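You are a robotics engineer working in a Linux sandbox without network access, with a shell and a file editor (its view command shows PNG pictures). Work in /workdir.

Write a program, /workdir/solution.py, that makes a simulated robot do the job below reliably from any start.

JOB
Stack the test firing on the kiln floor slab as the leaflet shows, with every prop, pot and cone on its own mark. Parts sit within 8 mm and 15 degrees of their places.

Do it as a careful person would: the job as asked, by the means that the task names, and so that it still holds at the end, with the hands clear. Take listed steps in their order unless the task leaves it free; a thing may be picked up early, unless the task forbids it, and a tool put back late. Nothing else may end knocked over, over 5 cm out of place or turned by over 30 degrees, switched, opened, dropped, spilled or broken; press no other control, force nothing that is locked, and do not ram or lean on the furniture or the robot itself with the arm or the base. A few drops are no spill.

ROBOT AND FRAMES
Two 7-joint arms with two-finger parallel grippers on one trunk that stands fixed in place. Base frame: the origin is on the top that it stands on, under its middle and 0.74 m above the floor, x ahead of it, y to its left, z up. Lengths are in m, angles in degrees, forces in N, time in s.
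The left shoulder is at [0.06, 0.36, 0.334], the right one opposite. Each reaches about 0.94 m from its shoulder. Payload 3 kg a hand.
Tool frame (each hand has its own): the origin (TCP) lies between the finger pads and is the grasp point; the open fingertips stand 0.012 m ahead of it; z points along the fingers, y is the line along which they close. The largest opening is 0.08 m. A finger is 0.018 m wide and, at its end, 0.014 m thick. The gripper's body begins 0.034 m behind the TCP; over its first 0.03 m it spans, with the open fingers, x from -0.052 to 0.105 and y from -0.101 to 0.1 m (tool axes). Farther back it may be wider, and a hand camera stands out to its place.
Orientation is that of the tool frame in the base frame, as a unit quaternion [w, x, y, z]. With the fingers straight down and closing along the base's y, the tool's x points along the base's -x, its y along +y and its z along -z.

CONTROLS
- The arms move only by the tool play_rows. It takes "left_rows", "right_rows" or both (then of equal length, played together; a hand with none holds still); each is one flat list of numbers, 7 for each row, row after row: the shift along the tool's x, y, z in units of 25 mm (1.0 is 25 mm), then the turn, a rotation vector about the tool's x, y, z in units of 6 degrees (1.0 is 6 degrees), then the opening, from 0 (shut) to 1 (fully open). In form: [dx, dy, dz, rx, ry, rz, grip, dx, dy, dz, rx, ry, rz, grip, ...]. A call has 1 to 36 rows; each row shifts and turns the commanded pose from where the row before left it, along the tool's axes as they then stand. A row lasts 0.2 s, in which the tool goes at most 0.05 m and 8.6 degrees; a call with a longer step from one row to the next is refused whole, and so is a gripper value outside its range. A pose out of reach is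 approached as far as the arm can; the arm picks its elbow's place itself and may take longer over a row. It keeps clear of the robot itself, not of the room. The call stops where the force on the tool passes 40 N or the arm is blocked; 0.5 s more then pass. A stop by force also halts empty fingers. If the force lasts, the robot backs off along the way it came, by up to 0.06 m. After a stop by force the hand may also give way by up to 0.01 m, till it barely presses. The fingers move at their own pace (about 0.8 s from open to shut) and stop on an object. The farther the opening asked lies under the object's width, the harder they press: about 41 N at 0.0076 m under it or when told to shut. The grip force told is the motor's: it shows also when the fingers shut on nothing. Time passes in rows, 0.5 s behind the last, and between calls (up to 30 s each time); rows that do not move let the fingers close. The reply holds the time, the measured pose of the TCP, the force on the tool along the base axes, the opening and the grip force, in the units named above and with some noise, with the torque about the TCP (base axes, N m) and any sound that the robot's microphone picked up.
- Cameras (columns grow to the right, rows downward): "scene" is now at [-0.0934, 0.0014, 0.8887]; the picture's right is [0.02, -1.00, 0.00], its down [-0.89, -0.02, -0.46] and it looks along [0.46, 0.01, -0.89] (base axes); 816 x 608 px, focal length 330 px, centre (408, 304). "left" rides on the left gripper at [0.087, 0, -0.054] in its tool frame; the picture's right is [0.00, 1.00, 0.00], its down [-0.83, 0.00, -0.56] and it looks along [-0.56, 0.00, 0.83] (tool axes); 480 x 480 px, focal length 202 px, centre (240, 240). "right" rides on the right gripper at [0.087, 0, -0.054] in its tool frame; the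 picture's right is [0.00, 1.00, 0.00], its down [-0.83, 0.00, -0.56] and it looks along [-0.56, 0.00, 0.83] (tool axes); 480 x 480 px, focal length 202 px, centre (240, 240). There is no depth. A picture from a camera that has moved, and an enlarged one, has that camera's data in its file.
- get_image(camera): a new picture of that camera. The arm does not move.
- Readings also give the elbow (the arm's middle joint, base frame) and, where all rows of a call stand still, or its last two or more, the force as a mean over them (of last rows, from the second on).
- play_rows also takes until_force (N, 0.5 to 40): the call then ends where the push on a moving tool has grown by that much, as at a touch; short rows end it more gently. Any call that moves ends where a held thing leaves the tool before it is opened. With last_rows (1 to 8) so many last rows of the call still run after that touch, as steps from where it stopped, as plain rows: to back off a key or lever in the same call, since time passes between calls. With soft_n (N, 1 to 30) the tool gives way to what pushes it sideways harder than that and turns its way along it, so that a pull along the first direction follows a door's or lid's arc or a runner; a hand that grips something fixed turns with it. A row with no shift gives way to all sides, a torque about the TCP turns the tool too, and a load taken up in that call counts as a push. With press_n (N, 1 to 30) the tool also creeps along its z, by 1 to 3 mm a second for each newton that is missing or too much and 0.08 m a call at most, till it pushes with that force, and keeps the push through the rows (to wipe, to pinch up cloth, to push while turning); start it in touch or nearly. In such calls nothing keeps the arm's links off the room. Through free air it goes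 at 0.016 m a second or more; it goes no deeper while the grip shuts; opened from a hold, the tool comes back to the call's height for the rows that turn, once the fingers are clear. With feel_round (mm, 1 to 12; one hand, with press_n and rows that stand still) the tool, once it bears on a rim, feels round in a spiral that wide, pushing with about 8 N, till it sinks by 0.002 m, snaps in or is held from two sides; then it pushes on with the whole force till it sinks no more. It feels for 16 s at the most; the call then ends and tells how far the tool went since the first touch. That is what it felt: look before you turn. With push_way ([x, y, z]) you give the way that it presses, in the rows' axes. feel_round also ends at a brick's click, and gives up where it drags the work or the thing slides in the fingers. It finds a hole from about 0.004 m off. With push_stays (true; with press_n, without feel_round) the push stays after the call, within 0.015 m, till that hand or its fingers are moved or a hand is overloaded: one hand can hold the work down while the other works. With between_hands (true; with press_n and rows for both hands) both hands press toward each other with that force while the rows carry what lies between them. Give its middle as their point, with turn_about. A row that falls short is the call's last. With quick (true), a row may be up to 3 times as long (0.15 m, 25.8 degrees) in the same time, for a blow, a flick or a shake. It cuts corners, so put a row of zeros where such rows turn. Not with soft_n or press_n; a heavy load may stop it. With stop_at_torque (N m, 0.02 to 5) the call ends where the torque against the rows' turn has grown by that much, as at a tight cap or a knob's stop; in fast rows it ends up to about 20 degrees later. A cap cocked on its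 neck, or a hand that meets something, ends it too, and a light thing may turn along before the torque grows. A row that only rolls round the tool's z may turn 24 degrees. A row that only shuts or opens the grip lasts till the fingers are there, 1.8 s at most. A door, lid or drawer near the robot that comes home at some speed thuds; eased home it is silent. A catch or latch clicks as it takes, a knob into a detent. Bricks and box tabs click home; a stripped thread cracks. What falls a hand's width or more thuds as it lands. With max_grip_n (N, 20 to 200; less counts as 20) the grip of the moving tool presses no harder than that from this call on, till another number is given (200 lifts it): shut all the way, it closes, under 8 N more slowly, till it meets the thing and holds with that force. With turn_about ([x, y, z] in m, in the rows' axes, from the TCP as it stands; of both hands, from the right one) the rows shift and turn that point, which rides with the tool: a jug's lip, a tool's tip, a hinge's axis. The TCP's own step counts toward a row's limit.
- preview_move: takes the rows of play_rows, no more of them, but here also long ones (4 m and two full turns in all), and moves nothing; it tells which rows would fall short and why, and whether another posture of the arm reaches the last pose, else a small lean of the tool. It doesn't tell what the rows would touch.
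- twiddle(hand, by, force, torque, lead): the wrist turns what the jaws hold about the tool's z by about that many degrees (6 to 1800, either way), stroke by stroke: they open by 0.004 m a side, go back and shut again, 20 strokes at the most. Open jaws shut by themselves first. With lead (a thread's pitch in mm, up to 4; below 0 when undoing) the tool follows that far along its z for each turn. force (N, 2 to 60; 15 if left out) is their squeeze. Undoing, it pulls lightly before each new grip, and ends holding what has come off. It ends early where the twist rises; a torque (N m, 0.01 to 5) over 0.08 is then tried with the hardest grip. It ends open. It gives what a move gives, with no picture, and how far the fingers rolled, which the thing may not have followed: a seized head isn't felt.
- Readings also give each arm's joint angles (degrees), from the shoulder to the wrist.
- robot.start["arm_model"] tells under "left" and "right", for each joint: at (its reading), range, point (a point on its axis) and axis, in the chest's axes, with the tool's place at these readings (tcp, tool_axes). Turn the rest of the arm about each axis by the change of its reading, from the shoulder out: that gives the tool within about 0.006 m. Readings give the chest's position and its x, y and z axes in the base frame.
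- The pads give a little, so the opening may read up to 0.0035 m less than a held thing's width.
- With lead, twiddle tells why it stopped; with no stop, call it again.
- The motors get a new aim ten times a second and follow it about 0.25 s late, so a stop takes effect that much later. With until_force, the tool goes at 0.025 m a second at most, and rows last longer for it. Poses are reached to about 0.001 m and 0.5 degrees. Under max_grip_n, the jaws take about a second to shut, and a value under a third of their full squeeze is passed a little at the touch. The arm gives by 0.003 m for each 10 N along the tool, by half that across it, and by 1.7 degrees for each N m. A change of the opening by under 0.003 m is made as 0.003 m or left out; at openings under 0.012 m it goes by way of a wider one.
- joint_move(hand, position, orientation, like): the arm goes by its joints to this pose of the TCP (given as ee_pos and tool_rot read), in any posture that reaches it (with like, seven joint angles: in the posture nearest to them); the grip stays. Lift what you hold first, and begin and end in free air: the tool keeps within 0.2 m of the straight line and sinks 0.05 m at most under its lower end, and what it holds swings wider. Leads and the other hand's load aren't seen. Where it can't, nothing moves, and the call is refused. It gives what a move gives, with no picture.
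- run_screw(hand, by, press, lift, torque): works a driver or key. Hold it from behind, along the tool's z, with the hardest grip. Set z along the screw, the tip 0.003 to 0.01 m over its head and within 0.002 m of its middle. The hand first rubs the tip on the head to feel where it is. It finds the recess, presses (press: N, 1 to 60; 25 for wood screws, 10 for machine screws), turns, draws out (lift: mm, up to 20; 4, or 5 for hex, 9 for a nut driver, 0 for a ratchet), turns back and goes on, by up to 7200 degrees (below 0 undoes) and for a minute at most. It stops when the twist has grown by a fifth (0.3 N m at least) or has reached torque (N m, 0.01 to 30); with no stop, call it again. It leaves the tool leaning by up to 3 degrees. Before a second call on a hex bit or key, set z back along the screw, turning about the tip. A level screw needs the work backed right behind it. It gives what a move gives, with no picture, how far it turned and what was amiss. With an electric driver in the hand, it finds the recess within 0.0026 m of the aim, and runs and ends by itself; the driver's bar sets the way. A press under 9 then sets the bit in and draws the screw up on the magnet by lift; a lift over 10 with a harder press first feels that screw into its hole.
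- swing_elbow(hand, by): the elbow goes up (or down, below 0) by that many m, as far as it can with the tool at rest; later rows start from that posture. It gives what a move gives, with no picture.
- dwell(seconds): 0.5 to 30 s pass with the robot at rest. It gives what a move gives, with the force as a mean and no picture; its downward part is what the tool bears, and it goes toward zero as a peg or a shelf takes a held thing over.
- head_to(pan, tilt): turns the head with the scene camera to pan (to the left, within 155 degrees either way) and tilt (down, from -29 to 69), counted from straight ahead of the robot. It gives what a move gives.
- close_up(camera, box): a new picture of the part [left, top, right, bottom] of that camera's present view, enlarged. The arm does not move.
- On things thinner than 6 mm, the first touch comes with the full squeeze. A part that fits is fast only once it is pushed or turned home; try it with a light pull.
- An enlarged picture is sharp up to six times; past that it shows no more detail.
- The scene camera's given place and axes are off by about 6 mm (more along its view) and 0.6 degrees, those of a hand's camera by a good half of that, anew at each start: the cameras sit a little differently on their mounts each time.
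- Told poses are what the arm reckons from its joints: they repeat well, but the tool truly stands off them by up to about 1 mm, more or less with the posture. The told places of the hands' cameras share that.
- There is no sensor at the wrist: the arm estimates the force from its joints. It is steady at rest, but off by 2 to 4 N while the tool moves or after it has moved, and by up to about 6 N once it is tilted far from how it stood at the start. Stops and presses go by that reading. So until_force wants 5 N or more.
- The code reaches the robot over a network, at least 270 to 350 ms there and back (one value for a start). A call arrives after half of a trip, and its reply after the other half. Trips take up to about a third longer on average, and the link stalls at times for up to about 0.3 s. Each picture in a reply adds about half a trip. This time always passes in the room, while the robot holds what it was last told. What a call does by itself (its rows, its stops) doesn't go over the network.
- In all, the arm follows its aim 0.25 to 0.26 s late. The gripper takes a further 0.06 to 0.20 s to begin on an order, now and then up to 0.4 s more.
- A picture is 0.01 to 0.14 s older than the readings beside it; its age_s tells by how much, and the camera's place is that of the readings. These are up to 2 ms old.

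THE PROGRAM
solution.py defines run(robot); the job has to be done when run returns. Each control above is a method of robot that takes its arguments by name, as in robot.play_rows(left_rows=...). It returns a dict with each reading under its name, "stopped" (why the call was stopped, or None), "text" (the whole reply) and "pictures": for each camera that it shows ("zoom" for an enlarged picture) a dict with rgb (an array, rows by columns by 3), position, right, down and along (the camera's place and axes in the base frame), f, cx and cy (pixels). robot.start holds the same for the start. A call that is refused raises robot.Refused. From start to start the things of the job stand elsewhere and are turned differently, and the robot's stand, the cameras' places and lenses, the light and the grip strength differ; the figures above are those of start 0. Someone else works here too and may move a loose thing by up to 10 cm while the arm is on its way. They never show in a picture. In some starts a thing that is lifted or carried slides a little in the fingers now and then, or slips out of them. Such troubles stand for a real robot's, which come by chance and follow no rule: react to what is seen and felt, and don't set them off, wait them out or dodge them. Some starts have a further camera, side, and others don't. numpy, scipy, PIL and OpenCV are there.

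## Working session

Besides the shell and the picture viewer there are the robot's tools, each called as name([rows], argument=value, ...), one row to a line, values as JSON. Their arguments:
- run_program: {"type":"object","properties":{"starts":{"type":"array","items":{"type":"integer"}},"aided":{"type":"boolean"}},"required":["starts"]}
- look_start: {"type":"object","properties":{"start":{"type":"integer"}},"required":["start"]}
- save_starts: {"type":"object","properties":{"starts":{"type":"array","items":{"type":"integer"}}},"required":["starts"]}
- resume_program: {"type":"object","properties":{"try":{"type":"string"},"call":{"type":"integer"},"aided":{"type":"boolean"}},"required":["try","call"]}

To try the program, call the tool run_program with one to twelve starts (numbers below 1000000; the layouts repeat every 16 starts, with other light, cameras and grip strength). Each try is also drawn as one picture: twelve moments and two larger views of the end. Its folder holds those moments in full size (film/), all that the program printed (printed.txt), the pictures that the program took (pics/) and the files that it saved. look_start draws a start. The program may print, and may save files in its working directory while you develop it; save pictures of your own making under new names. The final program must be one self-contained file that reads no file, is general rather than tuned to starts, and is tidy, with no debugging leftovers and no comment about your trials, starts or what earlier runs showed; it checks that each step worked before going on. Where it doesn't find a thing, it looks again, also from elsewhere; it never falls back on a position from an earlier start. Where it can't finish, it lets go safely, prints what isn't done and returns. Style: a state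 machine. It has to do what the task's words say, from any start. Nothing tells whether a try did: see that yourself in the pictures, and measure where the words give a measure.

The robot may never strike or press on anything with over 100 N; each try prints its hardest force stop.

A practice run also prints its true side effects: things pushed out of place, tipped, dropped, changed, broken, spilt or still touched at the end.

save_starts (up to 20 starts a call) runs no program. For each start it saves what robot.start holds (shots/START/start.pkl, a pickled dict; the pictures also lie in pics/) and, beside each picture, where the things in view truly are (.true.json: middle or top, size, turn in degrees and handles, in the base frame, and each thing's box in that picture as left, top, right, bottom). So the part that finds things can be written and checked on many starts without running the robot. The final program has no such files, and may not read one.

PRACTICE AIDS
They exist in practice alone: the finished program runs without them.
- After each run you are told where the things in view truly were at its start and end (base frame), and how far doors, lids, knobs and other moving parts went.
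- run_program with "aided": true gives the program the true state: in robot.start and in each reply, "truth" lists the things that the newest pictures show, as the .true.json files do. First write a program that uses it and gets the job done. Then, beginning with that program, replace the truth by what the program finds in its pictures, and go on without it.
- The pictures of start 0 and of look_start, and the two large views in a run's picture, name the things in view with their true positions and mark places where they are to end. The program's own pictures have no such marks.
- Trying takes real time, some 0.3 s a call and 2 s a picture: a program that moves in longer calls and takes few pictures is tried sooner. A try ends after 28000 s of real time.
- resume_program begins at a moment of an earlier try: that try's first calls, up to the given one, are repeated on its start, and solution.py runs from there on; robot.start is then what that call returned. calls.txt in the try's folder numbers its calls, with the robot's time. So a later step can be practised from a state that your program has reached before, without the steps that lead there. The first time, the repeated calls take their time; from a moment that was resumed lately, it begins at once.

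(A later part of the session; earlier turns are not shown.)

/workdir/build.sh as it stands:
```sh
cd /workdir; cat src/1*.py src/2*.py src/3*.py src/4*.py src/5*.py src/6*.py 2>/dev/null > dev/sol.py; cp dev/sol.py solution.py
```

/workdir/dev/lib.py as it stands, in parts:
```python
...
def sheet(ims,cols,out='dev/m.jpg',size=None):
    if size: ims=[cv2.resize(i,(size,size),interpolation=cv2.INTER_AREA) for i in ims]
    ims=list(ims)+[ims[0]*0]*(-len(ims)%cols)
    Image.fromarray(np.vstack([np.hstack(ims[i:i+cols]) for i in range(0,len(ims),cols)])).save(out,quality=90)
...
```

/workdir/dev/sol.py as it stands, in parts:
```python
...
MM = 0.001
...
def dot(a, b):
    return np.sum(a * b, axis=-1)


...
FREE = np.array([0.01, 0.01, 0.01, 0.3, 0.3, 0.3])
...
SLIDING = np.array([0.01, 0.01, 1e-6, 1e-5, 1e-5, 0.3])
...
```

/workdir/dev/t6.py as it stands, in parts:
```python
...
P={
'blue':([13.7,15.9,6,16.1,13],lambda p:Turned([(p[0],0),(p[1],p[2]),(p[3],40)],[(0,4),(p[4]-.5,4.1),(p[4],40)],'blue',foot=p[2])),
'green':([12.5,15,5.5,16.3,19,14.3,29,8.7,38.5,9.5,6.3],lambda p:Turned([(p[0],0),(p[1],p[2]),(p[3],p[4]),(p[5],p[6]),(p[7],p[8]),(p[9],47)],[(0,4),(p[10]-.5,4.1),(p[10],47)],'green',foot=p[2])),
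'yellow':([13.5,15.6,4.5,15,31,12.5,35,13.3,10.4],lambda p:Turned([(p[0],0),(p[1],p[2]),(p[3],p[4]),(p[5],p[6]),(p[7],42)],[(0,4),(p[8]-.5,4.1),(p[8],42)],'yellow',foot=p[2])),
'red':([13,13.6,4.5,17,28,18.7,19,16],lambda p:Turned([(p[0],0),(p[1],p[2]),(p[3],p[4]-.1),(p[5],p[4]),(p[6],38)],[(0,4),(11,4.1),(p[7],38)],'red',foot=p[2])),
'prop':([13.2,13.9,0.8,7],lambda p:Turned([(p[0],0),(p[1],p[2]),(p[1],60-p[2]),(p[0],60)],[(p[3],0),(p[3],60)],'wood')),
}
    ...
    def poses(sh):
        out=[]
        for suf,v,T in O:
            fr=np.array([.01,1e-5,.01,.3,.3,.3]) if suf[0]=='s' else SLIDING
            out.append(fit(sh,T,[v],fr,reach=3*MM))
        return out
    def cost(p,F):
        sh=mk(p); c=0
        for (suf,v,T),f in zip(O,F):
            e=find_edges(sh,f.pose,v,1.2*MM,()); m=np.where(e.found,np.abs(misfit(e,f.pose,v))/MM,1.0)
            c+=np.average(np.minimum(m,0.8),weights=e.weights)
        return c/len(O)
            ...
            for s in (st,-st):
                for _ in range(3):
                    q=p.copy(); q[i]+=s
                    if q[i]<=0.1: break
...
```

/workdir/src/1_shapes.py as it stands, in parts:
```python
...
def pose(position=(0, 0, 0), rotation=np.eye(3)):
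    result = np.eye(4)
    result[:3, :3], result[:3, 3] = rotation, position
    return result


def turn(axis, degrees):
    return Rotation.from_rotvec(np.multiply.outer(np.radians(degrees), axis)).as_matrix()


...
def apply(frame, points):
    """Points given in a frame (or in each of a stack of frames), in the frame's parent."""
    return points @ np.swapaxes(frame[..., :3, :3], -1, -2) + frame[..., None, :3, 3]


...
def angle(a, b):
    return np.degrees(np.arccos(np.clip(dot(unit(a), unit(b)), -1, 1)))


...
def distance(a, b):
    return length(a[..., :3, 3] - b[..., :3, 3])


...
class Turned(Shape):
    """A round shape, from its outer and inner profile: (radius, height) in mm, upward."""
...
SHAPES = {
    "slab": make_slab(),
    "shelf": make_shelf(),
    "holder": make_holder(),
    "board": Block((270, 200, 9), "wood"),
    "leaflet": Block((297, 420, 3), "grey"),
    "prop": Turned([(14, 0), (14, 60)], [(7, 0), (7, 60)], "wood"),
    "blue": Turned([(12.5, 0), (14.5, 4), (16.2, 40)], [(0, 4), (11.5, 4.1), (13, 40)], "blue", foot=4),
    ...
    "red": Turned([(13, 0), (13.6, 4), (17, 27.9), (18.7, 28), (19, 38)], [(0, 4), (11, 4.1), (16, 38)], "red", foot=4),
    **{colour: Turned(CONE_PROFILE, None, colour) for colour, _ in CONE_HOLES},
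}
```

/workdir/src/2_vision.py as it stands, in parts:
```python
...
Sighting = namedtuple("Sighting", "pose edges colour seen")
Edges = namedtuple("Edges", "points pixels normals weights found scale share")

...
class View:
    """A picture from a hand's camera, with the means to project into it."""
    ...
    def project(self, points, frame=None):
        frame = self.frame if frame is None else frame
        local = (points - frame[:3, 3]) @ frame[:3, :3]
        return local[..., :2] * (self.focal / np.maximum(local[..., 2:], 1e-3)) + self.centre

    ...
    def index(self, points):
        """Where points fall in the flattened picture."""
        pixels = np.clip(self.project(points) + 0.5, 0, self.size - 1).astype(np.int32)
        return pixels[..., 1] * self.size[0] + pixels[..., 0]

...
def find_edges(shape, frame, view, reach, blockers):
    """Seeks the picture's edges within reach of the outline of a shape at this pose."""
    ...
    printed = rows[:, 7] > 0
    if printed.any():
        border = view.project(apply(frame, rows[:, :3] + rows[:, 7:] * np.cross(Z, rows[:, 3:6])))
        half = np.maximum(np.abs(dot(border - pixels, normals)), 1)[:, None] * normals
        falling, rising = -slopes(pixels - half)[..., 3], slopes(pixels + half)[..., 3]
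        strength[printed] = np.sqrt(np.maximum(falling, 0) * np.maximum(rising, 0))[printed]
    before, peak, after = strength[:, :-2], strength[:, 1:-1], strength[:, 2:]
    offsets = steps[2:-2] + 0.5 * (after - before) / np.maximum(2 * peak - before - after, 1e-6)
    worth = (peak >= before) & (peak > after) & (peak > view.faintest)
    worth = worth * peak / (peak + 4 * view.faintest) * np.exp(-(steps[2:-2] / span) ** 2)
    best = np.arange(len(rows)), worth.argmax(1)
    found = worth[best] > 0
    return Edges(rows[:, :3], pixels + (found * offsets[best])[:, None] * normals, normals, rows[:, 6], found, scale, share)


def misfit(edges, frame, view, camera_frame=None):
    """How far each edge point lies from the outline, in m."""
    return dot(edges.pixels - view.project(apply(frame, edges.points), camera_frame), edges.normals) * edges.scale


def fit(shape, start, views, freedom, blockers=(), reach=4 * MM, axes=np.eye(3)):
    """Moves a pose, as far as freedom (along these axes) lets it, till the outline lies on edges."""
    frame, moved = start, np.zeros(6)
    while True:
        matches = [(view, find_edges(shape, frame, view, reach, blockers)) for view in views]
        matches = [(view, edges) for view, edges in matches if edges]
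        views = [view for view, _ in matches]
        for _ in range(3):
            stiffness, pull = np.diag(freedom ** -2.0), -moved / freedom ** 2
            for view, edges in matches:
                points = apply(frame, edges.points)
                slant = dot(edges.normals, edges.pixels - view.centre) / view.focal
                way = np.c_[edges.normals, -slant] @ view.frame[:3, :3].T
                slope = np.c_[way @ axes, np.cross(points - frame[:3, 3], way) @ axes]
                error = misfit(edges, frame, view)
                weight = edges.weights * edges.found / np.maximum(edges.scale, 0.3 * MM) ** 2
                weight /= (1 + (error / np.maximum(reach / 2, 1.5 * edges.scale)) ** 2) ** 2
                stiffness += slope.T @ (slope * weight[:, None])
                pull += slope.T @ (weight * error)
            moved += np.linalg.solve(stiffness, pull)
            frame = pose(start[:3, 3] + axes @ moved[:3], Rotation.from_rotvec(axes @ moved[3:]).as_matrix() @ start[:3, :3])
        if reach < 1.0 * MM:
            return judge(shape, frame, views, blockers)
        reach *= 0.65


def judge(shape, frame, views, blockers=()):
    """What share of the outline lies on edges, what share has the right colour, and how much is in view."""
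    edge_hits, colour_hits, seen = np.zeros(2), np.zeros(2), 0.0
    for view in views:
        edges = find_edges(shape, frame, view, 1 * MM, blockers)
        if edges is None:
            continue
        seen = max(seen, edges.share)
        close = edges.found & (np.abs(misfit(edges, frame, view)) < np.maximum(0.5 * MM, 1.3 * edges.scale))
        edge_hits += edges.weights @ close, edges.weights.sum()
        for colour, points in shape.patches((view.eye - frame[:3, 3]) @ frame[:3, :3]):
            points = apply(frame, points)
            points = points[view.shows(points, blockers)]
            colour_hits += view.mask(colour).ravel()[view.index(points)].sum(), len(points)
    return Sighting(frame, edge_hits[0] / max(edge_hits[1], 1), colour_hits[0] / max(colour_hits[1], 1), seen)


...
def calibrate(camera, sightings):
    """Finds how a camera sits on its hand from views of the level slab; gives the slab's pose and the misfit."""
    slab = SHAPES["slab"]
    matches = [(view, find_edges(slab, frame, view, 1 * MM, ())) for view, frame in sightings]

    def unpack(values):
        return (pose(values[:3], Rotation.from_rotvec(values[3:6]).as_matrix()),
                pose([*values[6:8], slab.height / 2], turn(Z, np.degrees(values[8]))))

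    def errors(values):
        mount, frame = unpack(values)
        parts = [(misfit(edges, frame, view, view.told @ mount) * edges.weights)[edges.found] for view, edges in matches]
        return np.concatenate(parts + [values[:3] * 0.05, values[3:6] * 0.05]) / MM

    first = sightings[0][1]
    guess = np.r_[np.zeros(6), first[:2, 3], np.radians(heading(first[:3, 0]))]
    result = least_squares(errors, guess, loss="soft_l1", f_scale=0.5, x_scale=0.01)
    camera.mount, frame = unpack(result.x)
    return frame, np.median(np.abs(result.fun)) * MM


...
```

View /workdir/dev/m2.jpg

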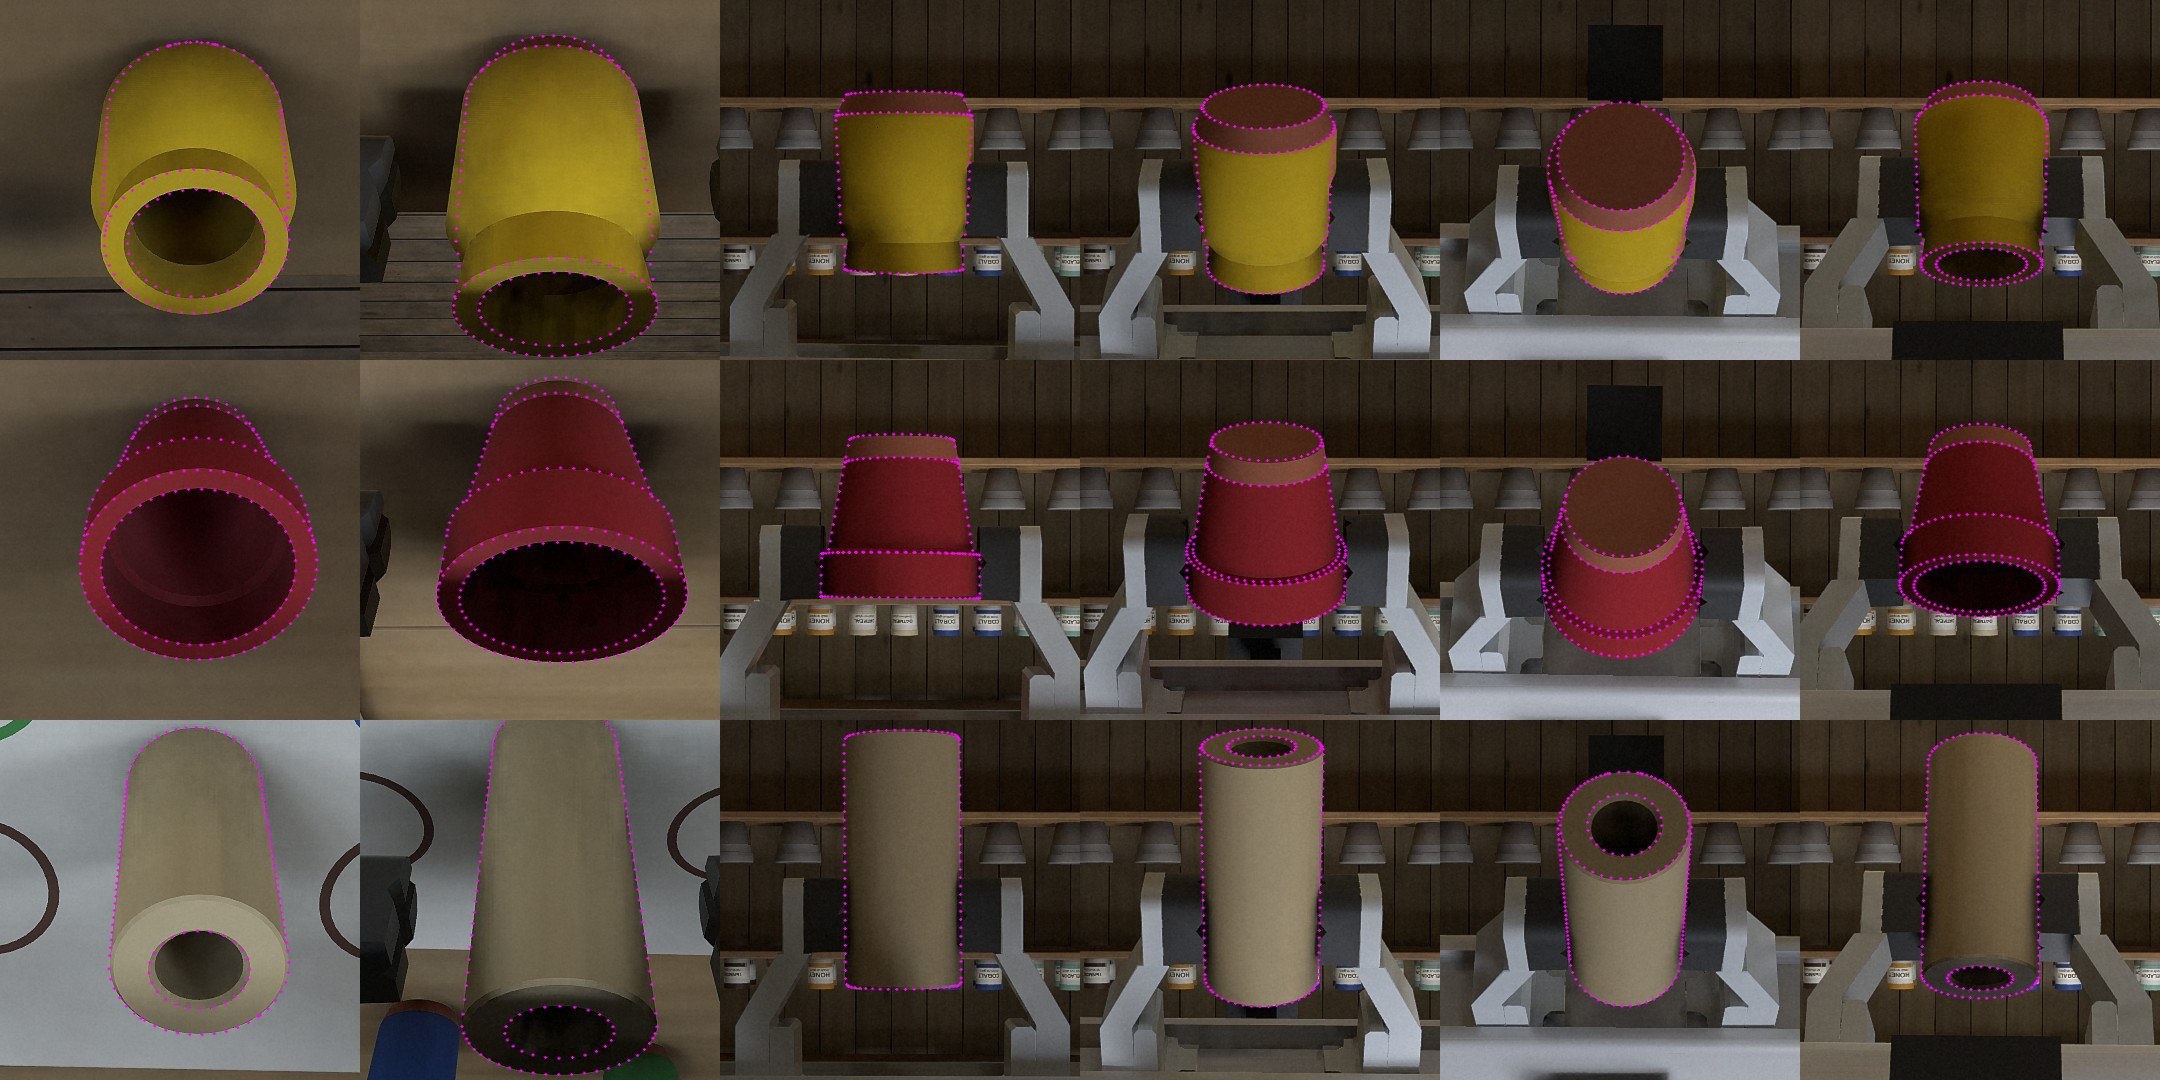

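```bash
cd /workdir && python3 - <<'EOF'
import re
s=open('src/2_vision.py').read()
s=s.replace('''Edges = namedtuple("Edges", "points pixels normals weights found scale share")''','''Edges = namedtuple("Edges", "points pixels normals weights offsets clearness scale share")''')
old=s[s.index("    worth = (peak >= before)"):s.index("def fit(")]
new='''    clearness = ((peak >= before) & (peak > after) & (peak > view.faintest)) * peak ** 2 / (peak ** 2 + (2.5 * view.faintest) ** 2)
    return Edges(rows[:, :3], pixels, normals, rows[:, 6], np.clip(offsets, -span, span) * scale[:, None], clearness, scale, share)


def drift(edges, frame, view, camera_frame=None):
    """How far each point of the outline lies from where its edges were sought, in m."""
    return dot(view.project(apply(frame, edges.points), camera_frame) - edges.pixels, edges.normals) * edges.scale


def match(edges, drifted, spread):
    """For each point of the outline, the way to the edges near it, and how sure that is."""
    ways = edges.offsets - np.reshape(drifted, (-1, 1))
    odds = edges.clearness * np.exp(-0.5 * (ways / np.maximum(spread, edges.scale)[:, None]) ** 2)
    total = odds.sum(1)
    return dot(odds, ways) / (total + 1e-9), total / (total + 0.2)


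'''
s=s.replace(old,new)
s=s.replace('''                error = misfit(edges, frame, view)
                weight = edges.weights * edges.found / np.maximum(edges.scale, 0.3 * MM) ** 2
                weight /= (1 + (error / np.maximum(reach / 2, 1.5 * edges.scale)) ** 2) ** 2
''','''                error, sureness = match(edges, drift(edges, frame, view), 0.4 * reach)
                weight = edges.weights * sureness / np.maximum(edges.scale, 1.5 * reach - 0.8 * MM) ** 2
''')
s=s.replace("for _ in range(3):\n            stiffness","for _ in range(4):\n            stiffness")
s=s.replace('''        close = edges.found & (np.abs(misfit(edges, frame, view)) < np.maximum(0.5 * MM, 1.3 * edges.scale))
''','''        close = ((edges.clearness > 0) & (np.abs(edges.offsets) < np.maximum(0.5 * MM, 1.3 * edges.scale)[:, None])).any(1)
''')
s=s.replace('''    matches = [(view, find_edges(slab, frame, view, 1 * MM, ())) for view, frame in sightings]
''','''    sought = [(view, find_edges(slab, frame, view, 1 * MM, ())) for view, frame in sightings]
    matches = [(view, edges, *match(edges, 0, 0.5 * MM)) for view, edges in sought]
''')
s=s.replace('''        parts = [(misfit(edges, frame, view, view.told @ mount) * edges.weights)[edges.found] for view, edges in matches]
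''','''        parts = [((drift(edges, frame, view, view.told @ mount) - way) * edges.weights)[sureness > 0.5]
                 for view, edges, way, sureness in matches]
''')
open('src/2_vision.py','w').write(s)
s=open('dev/t6.py').read()
s=s.replace("[13.7,15.9,6,16.1,13]","[14.1,15.9,5.2,16.5,12.9]").replace("[12.5,15,5.5,16.3,19,14.3,29,8.7,38.5,9.5,6.3]","[13.1,15,5.2,17.1,19,15.9,28.2,8.9,39,10,6.4]").replace("[13.5,15.6,4.5,15,31,12.5,35,13.3,10.4]","[14.1,16.5,5,16.5,29.5,14,35,14.5,10.9]").replace("[13,13.6,4.5,17,28,18.7,19,16]","[12.7,13.8,5.4,17.8,28,19.3,19.5,15.9]").replace("[13.2,13.9,0.8,7]","[13.3,14,.7,7.7]")
s=s.replace("m=np.where(e.found,np.abs(misfit(e,f.pose,v))/MM,1.0)","m=1-(e.clearness*np.exp(-.5*(e.offsets/(.35*MM))**2)).max(1)")
s=s.replace("np.minimum(m,0.8)","m")
s=s.replace("np.array([.01,1e-5,.01,.3,.3,.3])","np.array([.01,1e-6,.01,.3,.3,.3])")
open('dev/t6.py','w').write(s)
EOF
sh build.sh; (python3 dev/t6.py blue green > /tmp/a.txt &  python3 dev/t6.py yellow red prop > /tmp/b.txt; wait); cat /tmp/a.txt /tmp/b.txt
```

```text
blue [14.1 15.9  5.2 16.5 12.9] 0.104
   a2 [-0.18  0.42  0.  ] 0.0 [0.98 1.   1.  ] | free [ 2.06  0.06 -2.57] 0.1 0.88
   c2 [ 0.1  -0.22 -0.  ] 0.0 [0.99 1.   1.  ] | free [ 0.49 -0.    0.07] 3.6 0.96
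   s0 [0.04 0.   1.09] 0.5 [1.   0.97 1.  ] | free [ 0.01  0.45 -0.02] 0.0 1.0
   s-25 [-0.06 -0.    0.68] 0.2 [1. 1. 1.] | free [-0.03 -2.32  0.02] 0.3 1.0
   s-60 [ 0.05  0.   -0.36] 0.2 [1. 1. 1.] | free [-0.01  0.54  0.  ] 0.1 0.99
   s25 [-0.27 -0.    0.82] 0.5 [0.98 1.   1.  ] | free [-0.   -0.14 -0.01] 0.0 0.98
green [13.  15.   5.2 17.2 18.7 15.9 28.2  9.  39.  10.   6.4] 0.157
   a2 [ 0.04 -1.68  0.  ] 0.0 [0.97 1.   1.  ] | free [-0.2  -0.01  0.29] 0.1 0.99
   c2 [ 0.33 -0.88  0.  ] 0.0 [0.97 1.   0.83] | free [-0.09  0.    0.12] 0.4 0.99
   s0 [-0.14 -0.    0.62] 3.2 [0.96 1.   1.  ] | free [ 0.02 -0.37 -0.01] 0.0 0.98
   s-25 [-0.5  -0.   -0.22] 2.5 [0.92 1.   1.  ] | free [ 0.   -2.28 -0.02] 0.4 0.92
   s-60 [-0.55 -0.    0.41] 3.3 [0.93 1.   1.  ] | free [-0.   -0.34 -0.02] 0.0 0.93
   s25 [0.94 0.   0.13] 3.1 [0.92 1.   1.  ] | free [ 0.   -0.01  0.02] 0.1 0.91
yellow [14.1 16.9  5.2 17.1 29.6 13.5 35.2 14.5 10.9] 0.209
   a2 [ 0.81 -1.39  0.  ] 0.0 [1. 1. 1.] | free [ 1.07  0.02 -1.34] 0.1 0.98
   c2 [-0.59 -0.52 -0.  ] 0.0 [0.99 1.   1.  ] | free [ 0.44  0.01 -0.23] 0.1 0.99
   s0 [-0.54  0.    0.08] 0.5 [0.87 0.97 1.  ] | free [-0.03  0.13  0.  ] 0.1 0.88
   s-25 [-0.86 -0.    0.61] 1.0 [0.85 0.98 1.  ] | free [-0.01 -3.01  0.03] 0.4 0.82
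   s-60 [-0.24 -0.    1.05] 1.0 [0.91 1.   1.  ] | free [ -0.05 -10.43  -0.1 ] 1.0 0.25
   s25 [-0.02  0.    0.02] 0.6 [0.89 0.98 1.  ] | free [0.01 0.08 0.01] 0.1 0.88
red [12.7 13.8  5.7 17.6 27.7 19.  19.3 15.8] 0.196
   a2 [-0.79  0.36 -0.  ] 0.0 [0.99 0.83 1.  ] | free [ 2.21  0.09 -3.04] 0.2 0.97
   c2 [-0.32 -0.17 -0.  ] 0.0 [0.97 1.   1.  ] | free [ 2.26  0.15 -2.  ] 0.3 0.91
   s0 [0.03 0.   1.09] 1.8 [0.98 1.   1.  ] | free [ 0.05  3.68 -0.45] 1.9 1.0
   s-25 [-1.29  0.   -0.66] 0.4 [0.88 1.   1.  ] | free [ 0.04  6.74 -0.54] 1.0 0.58
   s-60 [-0.43 -0.    1.22] 0.5 [0.96 1.   1.  ] | free [-0.   -2.59 -0.04] 0.4 0.93
   s25 [ 0.3   0.   -0.69] 0.1 [0.98 1.   1.  ] | free [-0.16  0.59  0.03] 0.4 0.96
prop [13.5 14.   0.8  7.8] 0.157
   a2 [ 0.14  0.55 -0.  ] 0.0 [1. 1. 1.] | free [ 0.55  0.02 -0.79] 0.2 1.0
   c2 [ 0.44 -0.42 -0.  ] 0.0 [1. 1. 1.] | free [ 0.09  0.01 -0.07] 0.1 1.0
   s0 [-0.21 -0.    0.73] 1.6 [1. 1. 1.] | free [-0.03  0.09 -0.11] 1.2 0.99
   s-25 [-0.02 -0.    0.85] 0.4 [0.98 1.   1.  ] | free [-0.02 -0.63  0.03] 0.1 0.98
   s-60 [-1.   -0.    1.13] 0.9 [0.96 1.   1.  ] | free [ 0.01 -1.51 -0.01] 0.3 0.96
   s25 [ 0.04  0.   -0.04] 0.2 [0.99 0.88 1.  ] | free [ 0.01  0.44 -0.  ] 0.1 1.0
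```

```bash
cd /workdir && python3 - <<'EOF'
s=open('src/1_shapes.py').read()
a=s.index('    "prop": Turned'); b=s.index('    **{colour: Turned')
s=s[:a]+'''    "prop": Turned([(13.5, 0), (14, 0.8), (14, 59.2), (13.5, 60)], [(7.7, 0), (7.7, 60)], "wood"),
    "blue": Turned([(14.1, 0), (15.9, 5.2), (16.5, 40)], [(0, 4), (12.4, 4.1), (12.9, 40)], "blue", foot=5.2),
    "green": Turned([(13, 0), (15, 5.2), (17.2, 18.7), (15.9, 28.2), (9, 39), (10, 47)],
                    [(0, 4), (5.9, 4.1), (6.4, 47)], "green", foot=5.2),
    "yellow": Turned([(14.1, 0), (16.9, 5.2), (17, 29.6), (13.5, 35.2), (14.5, 42)],
                     [(0, 4), (10.4, 4.1), (10.9, 42)], "yellow", foot=5.2),
    "red": Turned([(12.7, 0), (13.8, 5.4), (17.6, 27.7), (19, 27.8), (19.2, 38)],
                  [(0, 4), (11, 4.1), (15.8, 38)], "red", foot=5.4),
'''+s[b:]
open('src/1_shapes.py','w').write(s)
EOF
sh build.sh; cat > dev/t7.py <<'EOF'
from lib import *
OBS=pickle.load(open('dev/obs.pkl','rb'))
rng=np.random.default_rng(0)
for k,suf,pic,cam,op,T in OBS:
    if suf[0]=='s': continue
    v=View(pic,cam,op); sh=SHAPES[k]; f=fit(sh,T,[v],SLIDING)
    t=time.time(); out=[]
    for r in (6,3,1.2):
        g=fit(sh,f.pose,[v],FREE,reach=r*MM); out.append(f'{(g.pose-f.pose)[:3,3]*1000} {angle(g.pose[:3,2],Z):.1f} {g.edges:.2f}')
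    print(k,suf,' | '.join(out),round(time.time()-t,2))
    ok=0
    for i in range(10):
        S=pose(f.pose[:3,3]+rng.normal(0,2.5,3)*MM,turn(Y,rng.normal(0,6)))
        g=fit(sh,S,[v],FREE,reach=6*MM); ok+=distance(g.pose,f.pose)<3*MM
    print('    ok',ok)
EOF
python3 dev/t7.py
```

```text
blue a2 [ 2.2   0.07 -2.63] 0.3 0.78 | [-0.06 -0.    0.18] 0.3 1.00 | [ 0.25  0.01 -0.25] 0.3 1.00 0.03
    ok 2
blue c2 [ 0.22 -0.    0.28] 3.9 0.97 | [ 0.55  0.02 -0.31] 0.2 1.00 | [ 0.54  0.02 -0.29] 0.2 1.00 0.03
    ok 6
green a2 [-0.23  0.02  0.31] 0.1 0.98 | [-0.22  0.01  0.31] 0.0 0.98 | [-0.2   0.01  0.3 ] 0.1 0.98 0.03
    ok 8
green c2 [-0.02 -0.01  0.3 ] 2.4 0.99 | [ 0.12  0.   -0.  ] 0.7 0.97 | [0.04 0.   0.02] 0.5 0.99 0.03
    ok 6
prop a2 [ 0.49 -0.02 -0.69] 0.1 1.00 | [ 0.51 -0.01 -0.74] 0.2 1.00 | [ 0.51 -0.01 -0.73] 0.1 1.00 0.03
    ok 8
prop c2 [ 0.09  0.02 -0.06] 0.0 1.00 | [ 1.04  0.01 -0.45] 1.5 0.99 | [ 0.2   0.01 -0.12] 0.1 1.00 0.03
    ok 4
yellow a2 [ 2.39 -0.34 -3.09] 0.8 0.73 | [-0.22 -0.    0.31] 0.3 1.00 | [ 1.44  0.02 -1.92] 0.3 0.70 0.03
    ok 4
yellow c2 [ 0.6   0.01 -0.06] 3.3 0.98 | [ 0.56  0.01 -0.28] 0.2 0.99 | [ 0.15  0.01 -0.08] 0.1 0.99 0.03
    ok 9
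red a2 [ 0.37  0.04 -0.15] 1.1 0.99 | [ 0.55  0.01 -0.61] 0.8 1.00 | [ 0.79  0.02 -0.97] 0.7 0.99 0.04
    ok 2
red c2 [ 3.72  0.18 -3.43] 0.9 0.90 | [ 1.21 -0.03 -0.78] 0.8 1.00 | [ 2.47  0.05 -1.46] 0.2 0.90 0.04
    ok 0
```

```bash
cd /workdir && python3 - <<'EOF'
s=open('src/2_vision.py').read()
s=s.replace('''-moved / freedom ** 2
''','''-moved / freedom ** 2
            stiffness[3:, 3:] += shape.round * 1e9 * np.outer(frame[:3, 2] @ axes, frame[:3, 2] @ axes)
''')
open('src/2_vision.py','w').write(s)
EOF
sh build.sh; python3 dev/t7.py
```

```text
blue a2 [-0.18 -0.01  0.33] 0.3 1.00 | [-0.14 -0.    0.3 ] 0.4 1.00 | [-0.17 -0.01  0.32] 0.4 1.00 0.03
    ok 8
blue c2 [ 0.15 -0.01  0.3 ] 3.8 0.97 | [ 0.01  0.01 -0.01] 0.0 0.99 | [-0.  0.  0.] 0.1 0.99 0.03
    ok 9
green a2 [-0.23 -0.    0.32] 0.0 0.99 | [-0.21 -0.01  0.3 ] 0.1 0.98 | [-0.23 -0.01  0.31] 0.0 0.98 0.03
    ok 10
green c2 [-0.06 -0.01  0.28] 1.9 0.98 | [-0.22 -0.    0.18] 0.4 0.99 | [-0.23 -0.01  0.18] 0.3 0.99 0.03
    ok 6
prop a2 [ 0.44  0.01 -0.69] 0.1 1.00 | [ 0.47  0.02 -0.73] 0.2 1.00 | [ 0.47  0.01 -0.74] 0.1 1.00 0.03
    ok 8
prop c2 [ 0.14  0.01 -0.1 ] 0.1 1.00 | [ 0.2   0.   -0.13] 0.2 1.00 | [ 0.18  0.   -0.13] 0.2 1.00 0.03
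    ok 8
yellow a2 [-0.74 -0.    1.17] 0.4 1.00 | [-0.73 -0.    1.15] 0.4 1.00 | [-0.76 -0.    1.2 ] 0.5 1.00 0.03
    ok 7
yellow c2 [0.16 0.   0.16] 3.1 0.97 | [-0.07  0.    0.06] 0.1 0.99 | [-0.07  0.    0.05] 0.1 0.99 0.03
    ok 10
red a2 [ 0.54  0.02 -0.61] 0.8 1.00 | [ 0.54  0.02 -0.6 ] 0.8 1.00 | [ 0.53  0.03 -0.6 ] 0.8 1.00 0.03
    ok 5
red c2 [ 3.3   0.12 -3.08] 1.1 0.96 | [ 0.98  0.01 -0.55] 0.6 0.99 | [ 0.97  0.01 -0.54] 0.6 0.99 0.03
    ok 0
```

```bash
cd /workdir
cat > dev/t8.py <<'EOF'
from lib import *
ims=[]
for s in (0,9):
    D=pickle.load(open(f'runs/007_start{s}/data.pkl','rb'))
    o=sorted(D['survey'],key=lambda x:-x[2][0][1])
    ims+=[p['rgb'][::-1,::-1] for h,p,t in o]
sheet(ims,4,size=500)
EOF
python3 dev/t8.py; ls runs/010_start3/film
```

```text
00_0s.png
01_19s.png
02_42s.png
03_60s.png
04_83s.png
05_100s.png
06_127s.png
07_150s.png
08_190s.png
09_224s.png
10_279s.png
11_316s.png
```

View /workdir/dev/m.jpg

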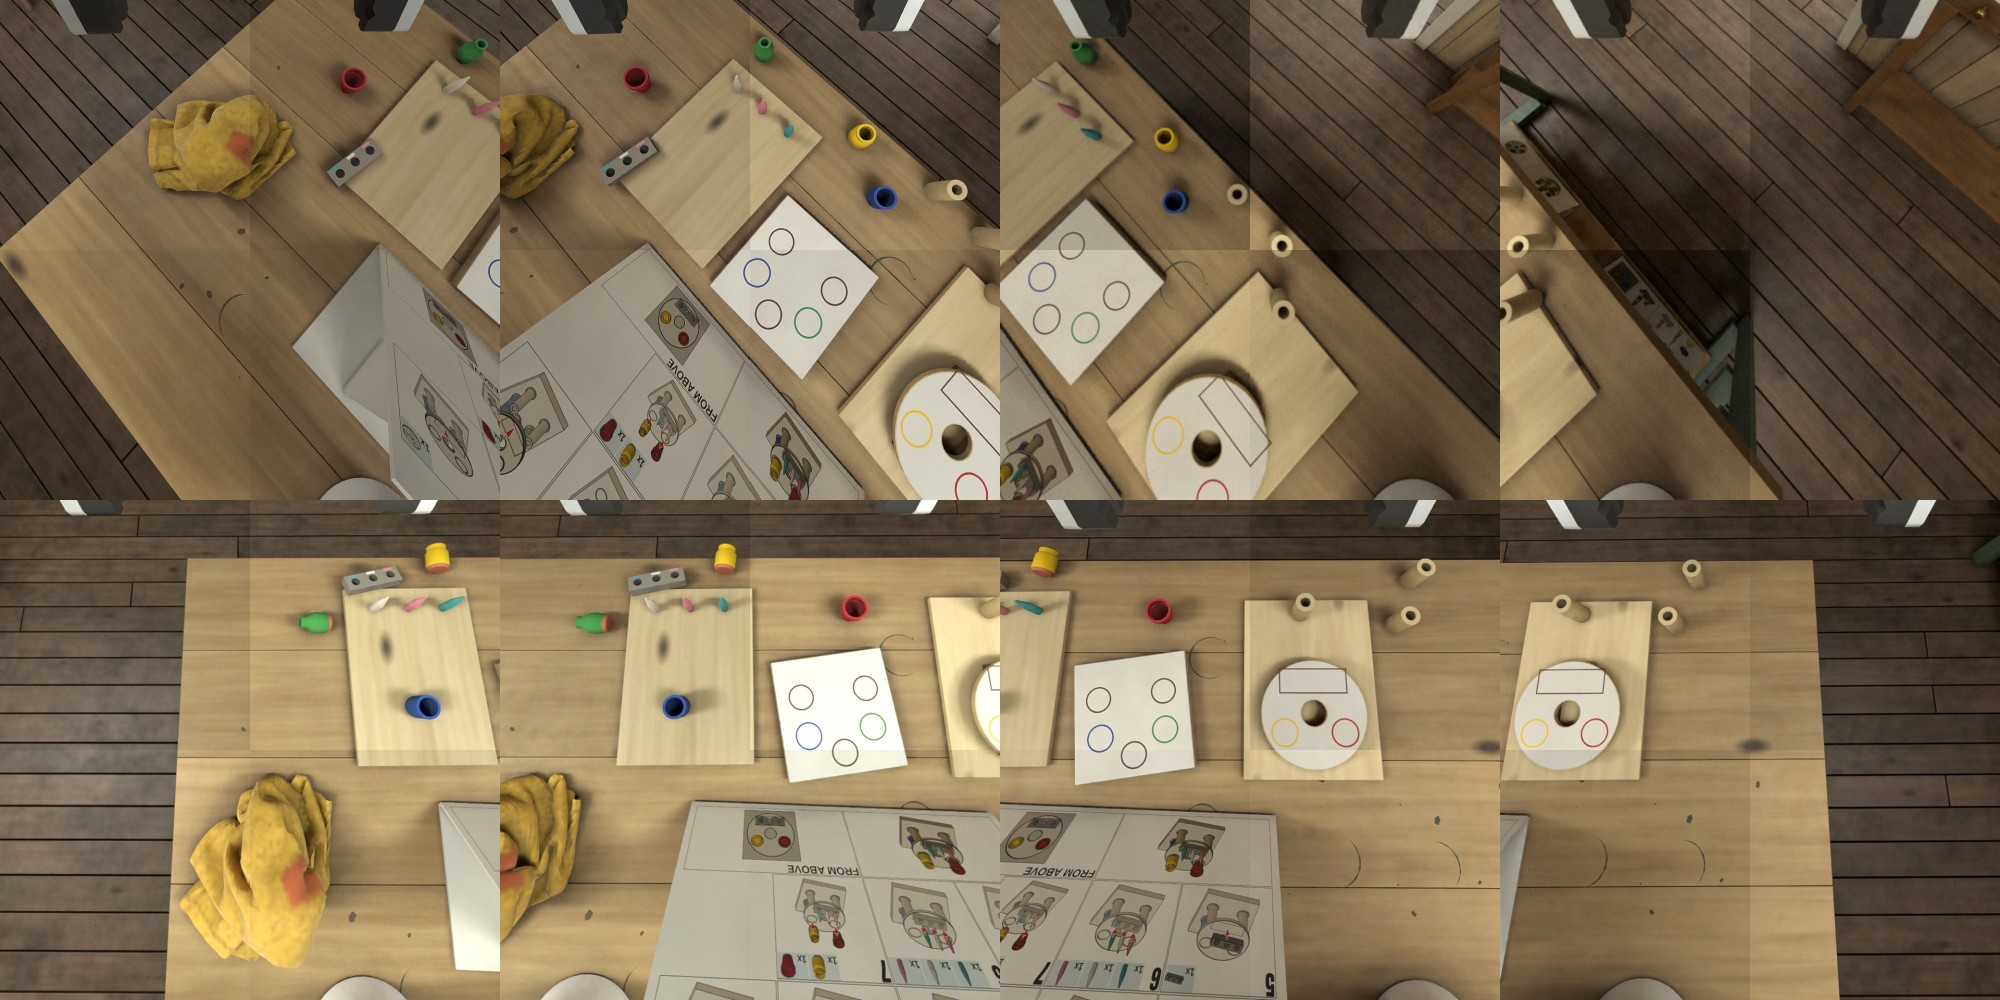

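View /workdir/runs/010_start3/film.png

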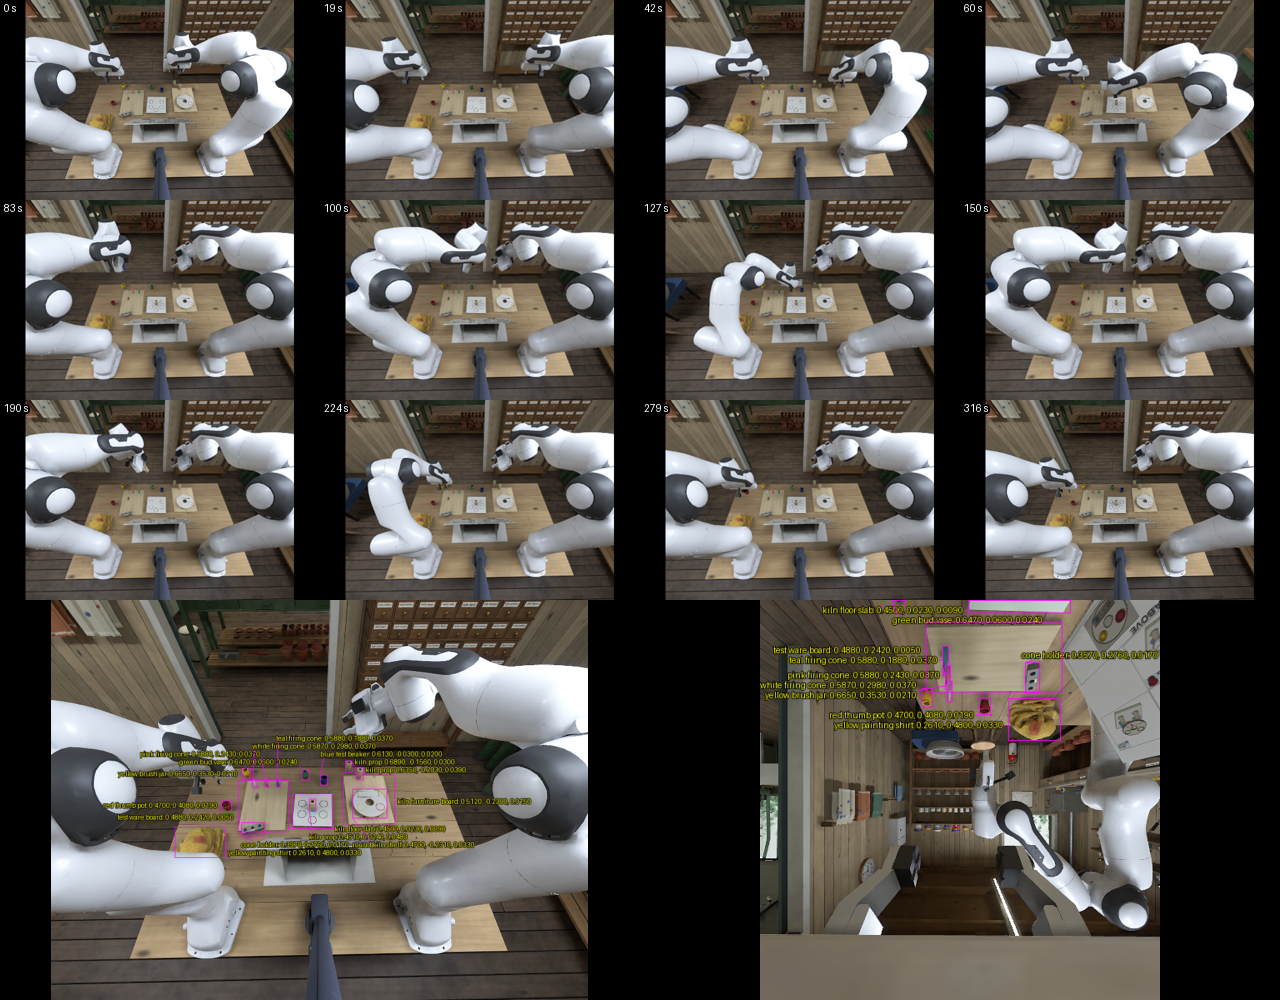

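```bash
cd /workdir && python3 - <<'EOF'
import pickle,numpy as np
for s in (3,9):
    S=pickle.load(open(f'shots/{s}/start.pkl','rb'))
    m=S['arm_model']
    if s==3:
        print([k for k in S if k not in('text','pictures')])
        for h in ('left','right'): print(h,m[h])
    print(S['chest position'],S['chest axes'],m['left']['joints'][1] if 'joints' in m['left'] else '')
import glob
print({(tuple(np.round(pickle.load(open(f,'rb'))['chest position'],2))) for f in glob.glob('shots/*/start.pkl')})
P=np.array([[*S['left_ee_pos'],*S['right_ee_pos']] for S in (pickle.load(open(f,'rb')) for f in glob.glob('shots/*/start.pkl'))]); print(P.min(0),P.max(0))
EOF
grep -n "joint_move" -A3 runs/009_start8/solution.py | head -20
```

```text
['stopped', 't', 'left_ee_pos', 'left_tool_rot', 'left_wrist_force', 'left_moment', 'left_width', 'left_grip_force', 'left_joint angles', 'left_elbow', 'right_ee_pos', 'right_tool_rot', 'right_wrist_force', 'right_moment', 'right_width', 'right_grip_force', 'right_joint angles', 'right_elbow', 'chest position', 'chest axes', 'head pan, tilt', 'arm_model']
left {'at': [-0.33, -0.07, 0.24, 133.27, 0.01, 46.81, -0.11], 'range': [[-164.0, 164.0], [-99.0, 99.0], [-164.0, 164.0], [6.0, 174.0], [-164.0, 164.0], [-33.0, 179.0], [-209.0, 119.0]], 'point': [[0.06, 0.36, 0.0], [0.06, 0.36, 0.0], [0.0596, 0.36, 0.316], [0.1421, 0.3601, 0.3161], [0.4785, 0.3607, 0.1135], [0.4785, 0.3607, 0.1135], [0.5665, 0.3608, 0.0065]], 'axis': [[0.0, 0.0, -1.0], [-0.0057, 1.0, 0.0], [0.0013, 0.0, -1.0], [-0.0016, 1.0, 0.0], [-0.729, -0.0012, 0.6845], [-0.0017, 1.0, -0.0001], [0.0, 0.0001, 1.0]], 'slides': [False, False, False, False, False, False, False], 'tcp': [0.5665, 0.3608, -0.0935], 'tool_axes': [[-1.0, 0.0003, 0.0], [0.0003, 1.0, -0.0001], [0.0, -0.0001, -1.0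]]}
right {'at': [17.69, 11.45, 4.34, 114.03, -1.07, 54.55, 22.52], 'range': [[-164.0, 164.0], [-99.0, 99.0], [-164.0, 164.0], [6.0, 174.0], [-164.0, 164.0], [-33.0, 179.0], [-209.0, 119.0]], 'point': [[0.06, -0.36, 0.0], [0.06, -0.36, 0.0], [0.1198, -0.3409, 0.3097], [0.1947, -0.3105, 0.2934], [0.5284, -0.1736, 0.138], [0.5284, -0.1736, 0.138], [0.6097, -0.1398, 0.031]], 'axis': [[0.0, 0.0, 1.0], [-0.3038, 0.9527, 0.0], [0.1891, 0.0603, 0.9801], [-0.3736, 0.9275, 0.015], [0.7524, 0.3125, -0.5798], [-0.3836, 0.9235, -0.0002], [0.0002, -0.0001, -1.0]], 'slides': [False, False, False, False, False, False, False], 'tcp': [0.6097, -0.1398, -0.069], 'tool_axes': [[-1.0, -0.0007, -0.0002], [-0.0007, 1.0, -0.0001], [0.0002, -0.0001, -1.0]]}
[-0.0001, -0.0, 0.3341] [[1.0, 0.0, 0.0], [0.0, 1.0, 0.0], [0.0, 0.0, 1.0]] 
[0.0, 0.0001, 0.334] [[1.0, -0.0002, 0.0], [0.0002, 1.0, 0.0], [0.0, 0.0, 1.0]] 
{(np.float64(-0.0), np.float64(-0.0), np.float64(0.33))}
[ 0.4576  0.197   0.2403  0.4705 -0.323   0.2466] [ 0.6315  0.4134  0.345   0.668  -0.0718  0.3476]
50:        b.last=robot.joint_move(hand=h,position=list(p),orientation=R2q(R),like=[8,-17,0,138,0,58,b.last[h+'_joint angles'][6]]); log(h,'jm')
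51-        b.move(h,[.5,s*.3,.3],DOWN); log(h,'back')
52-    pickle.dump((L,robot.start['arm_model']),open('L.pkl','wb'))
```

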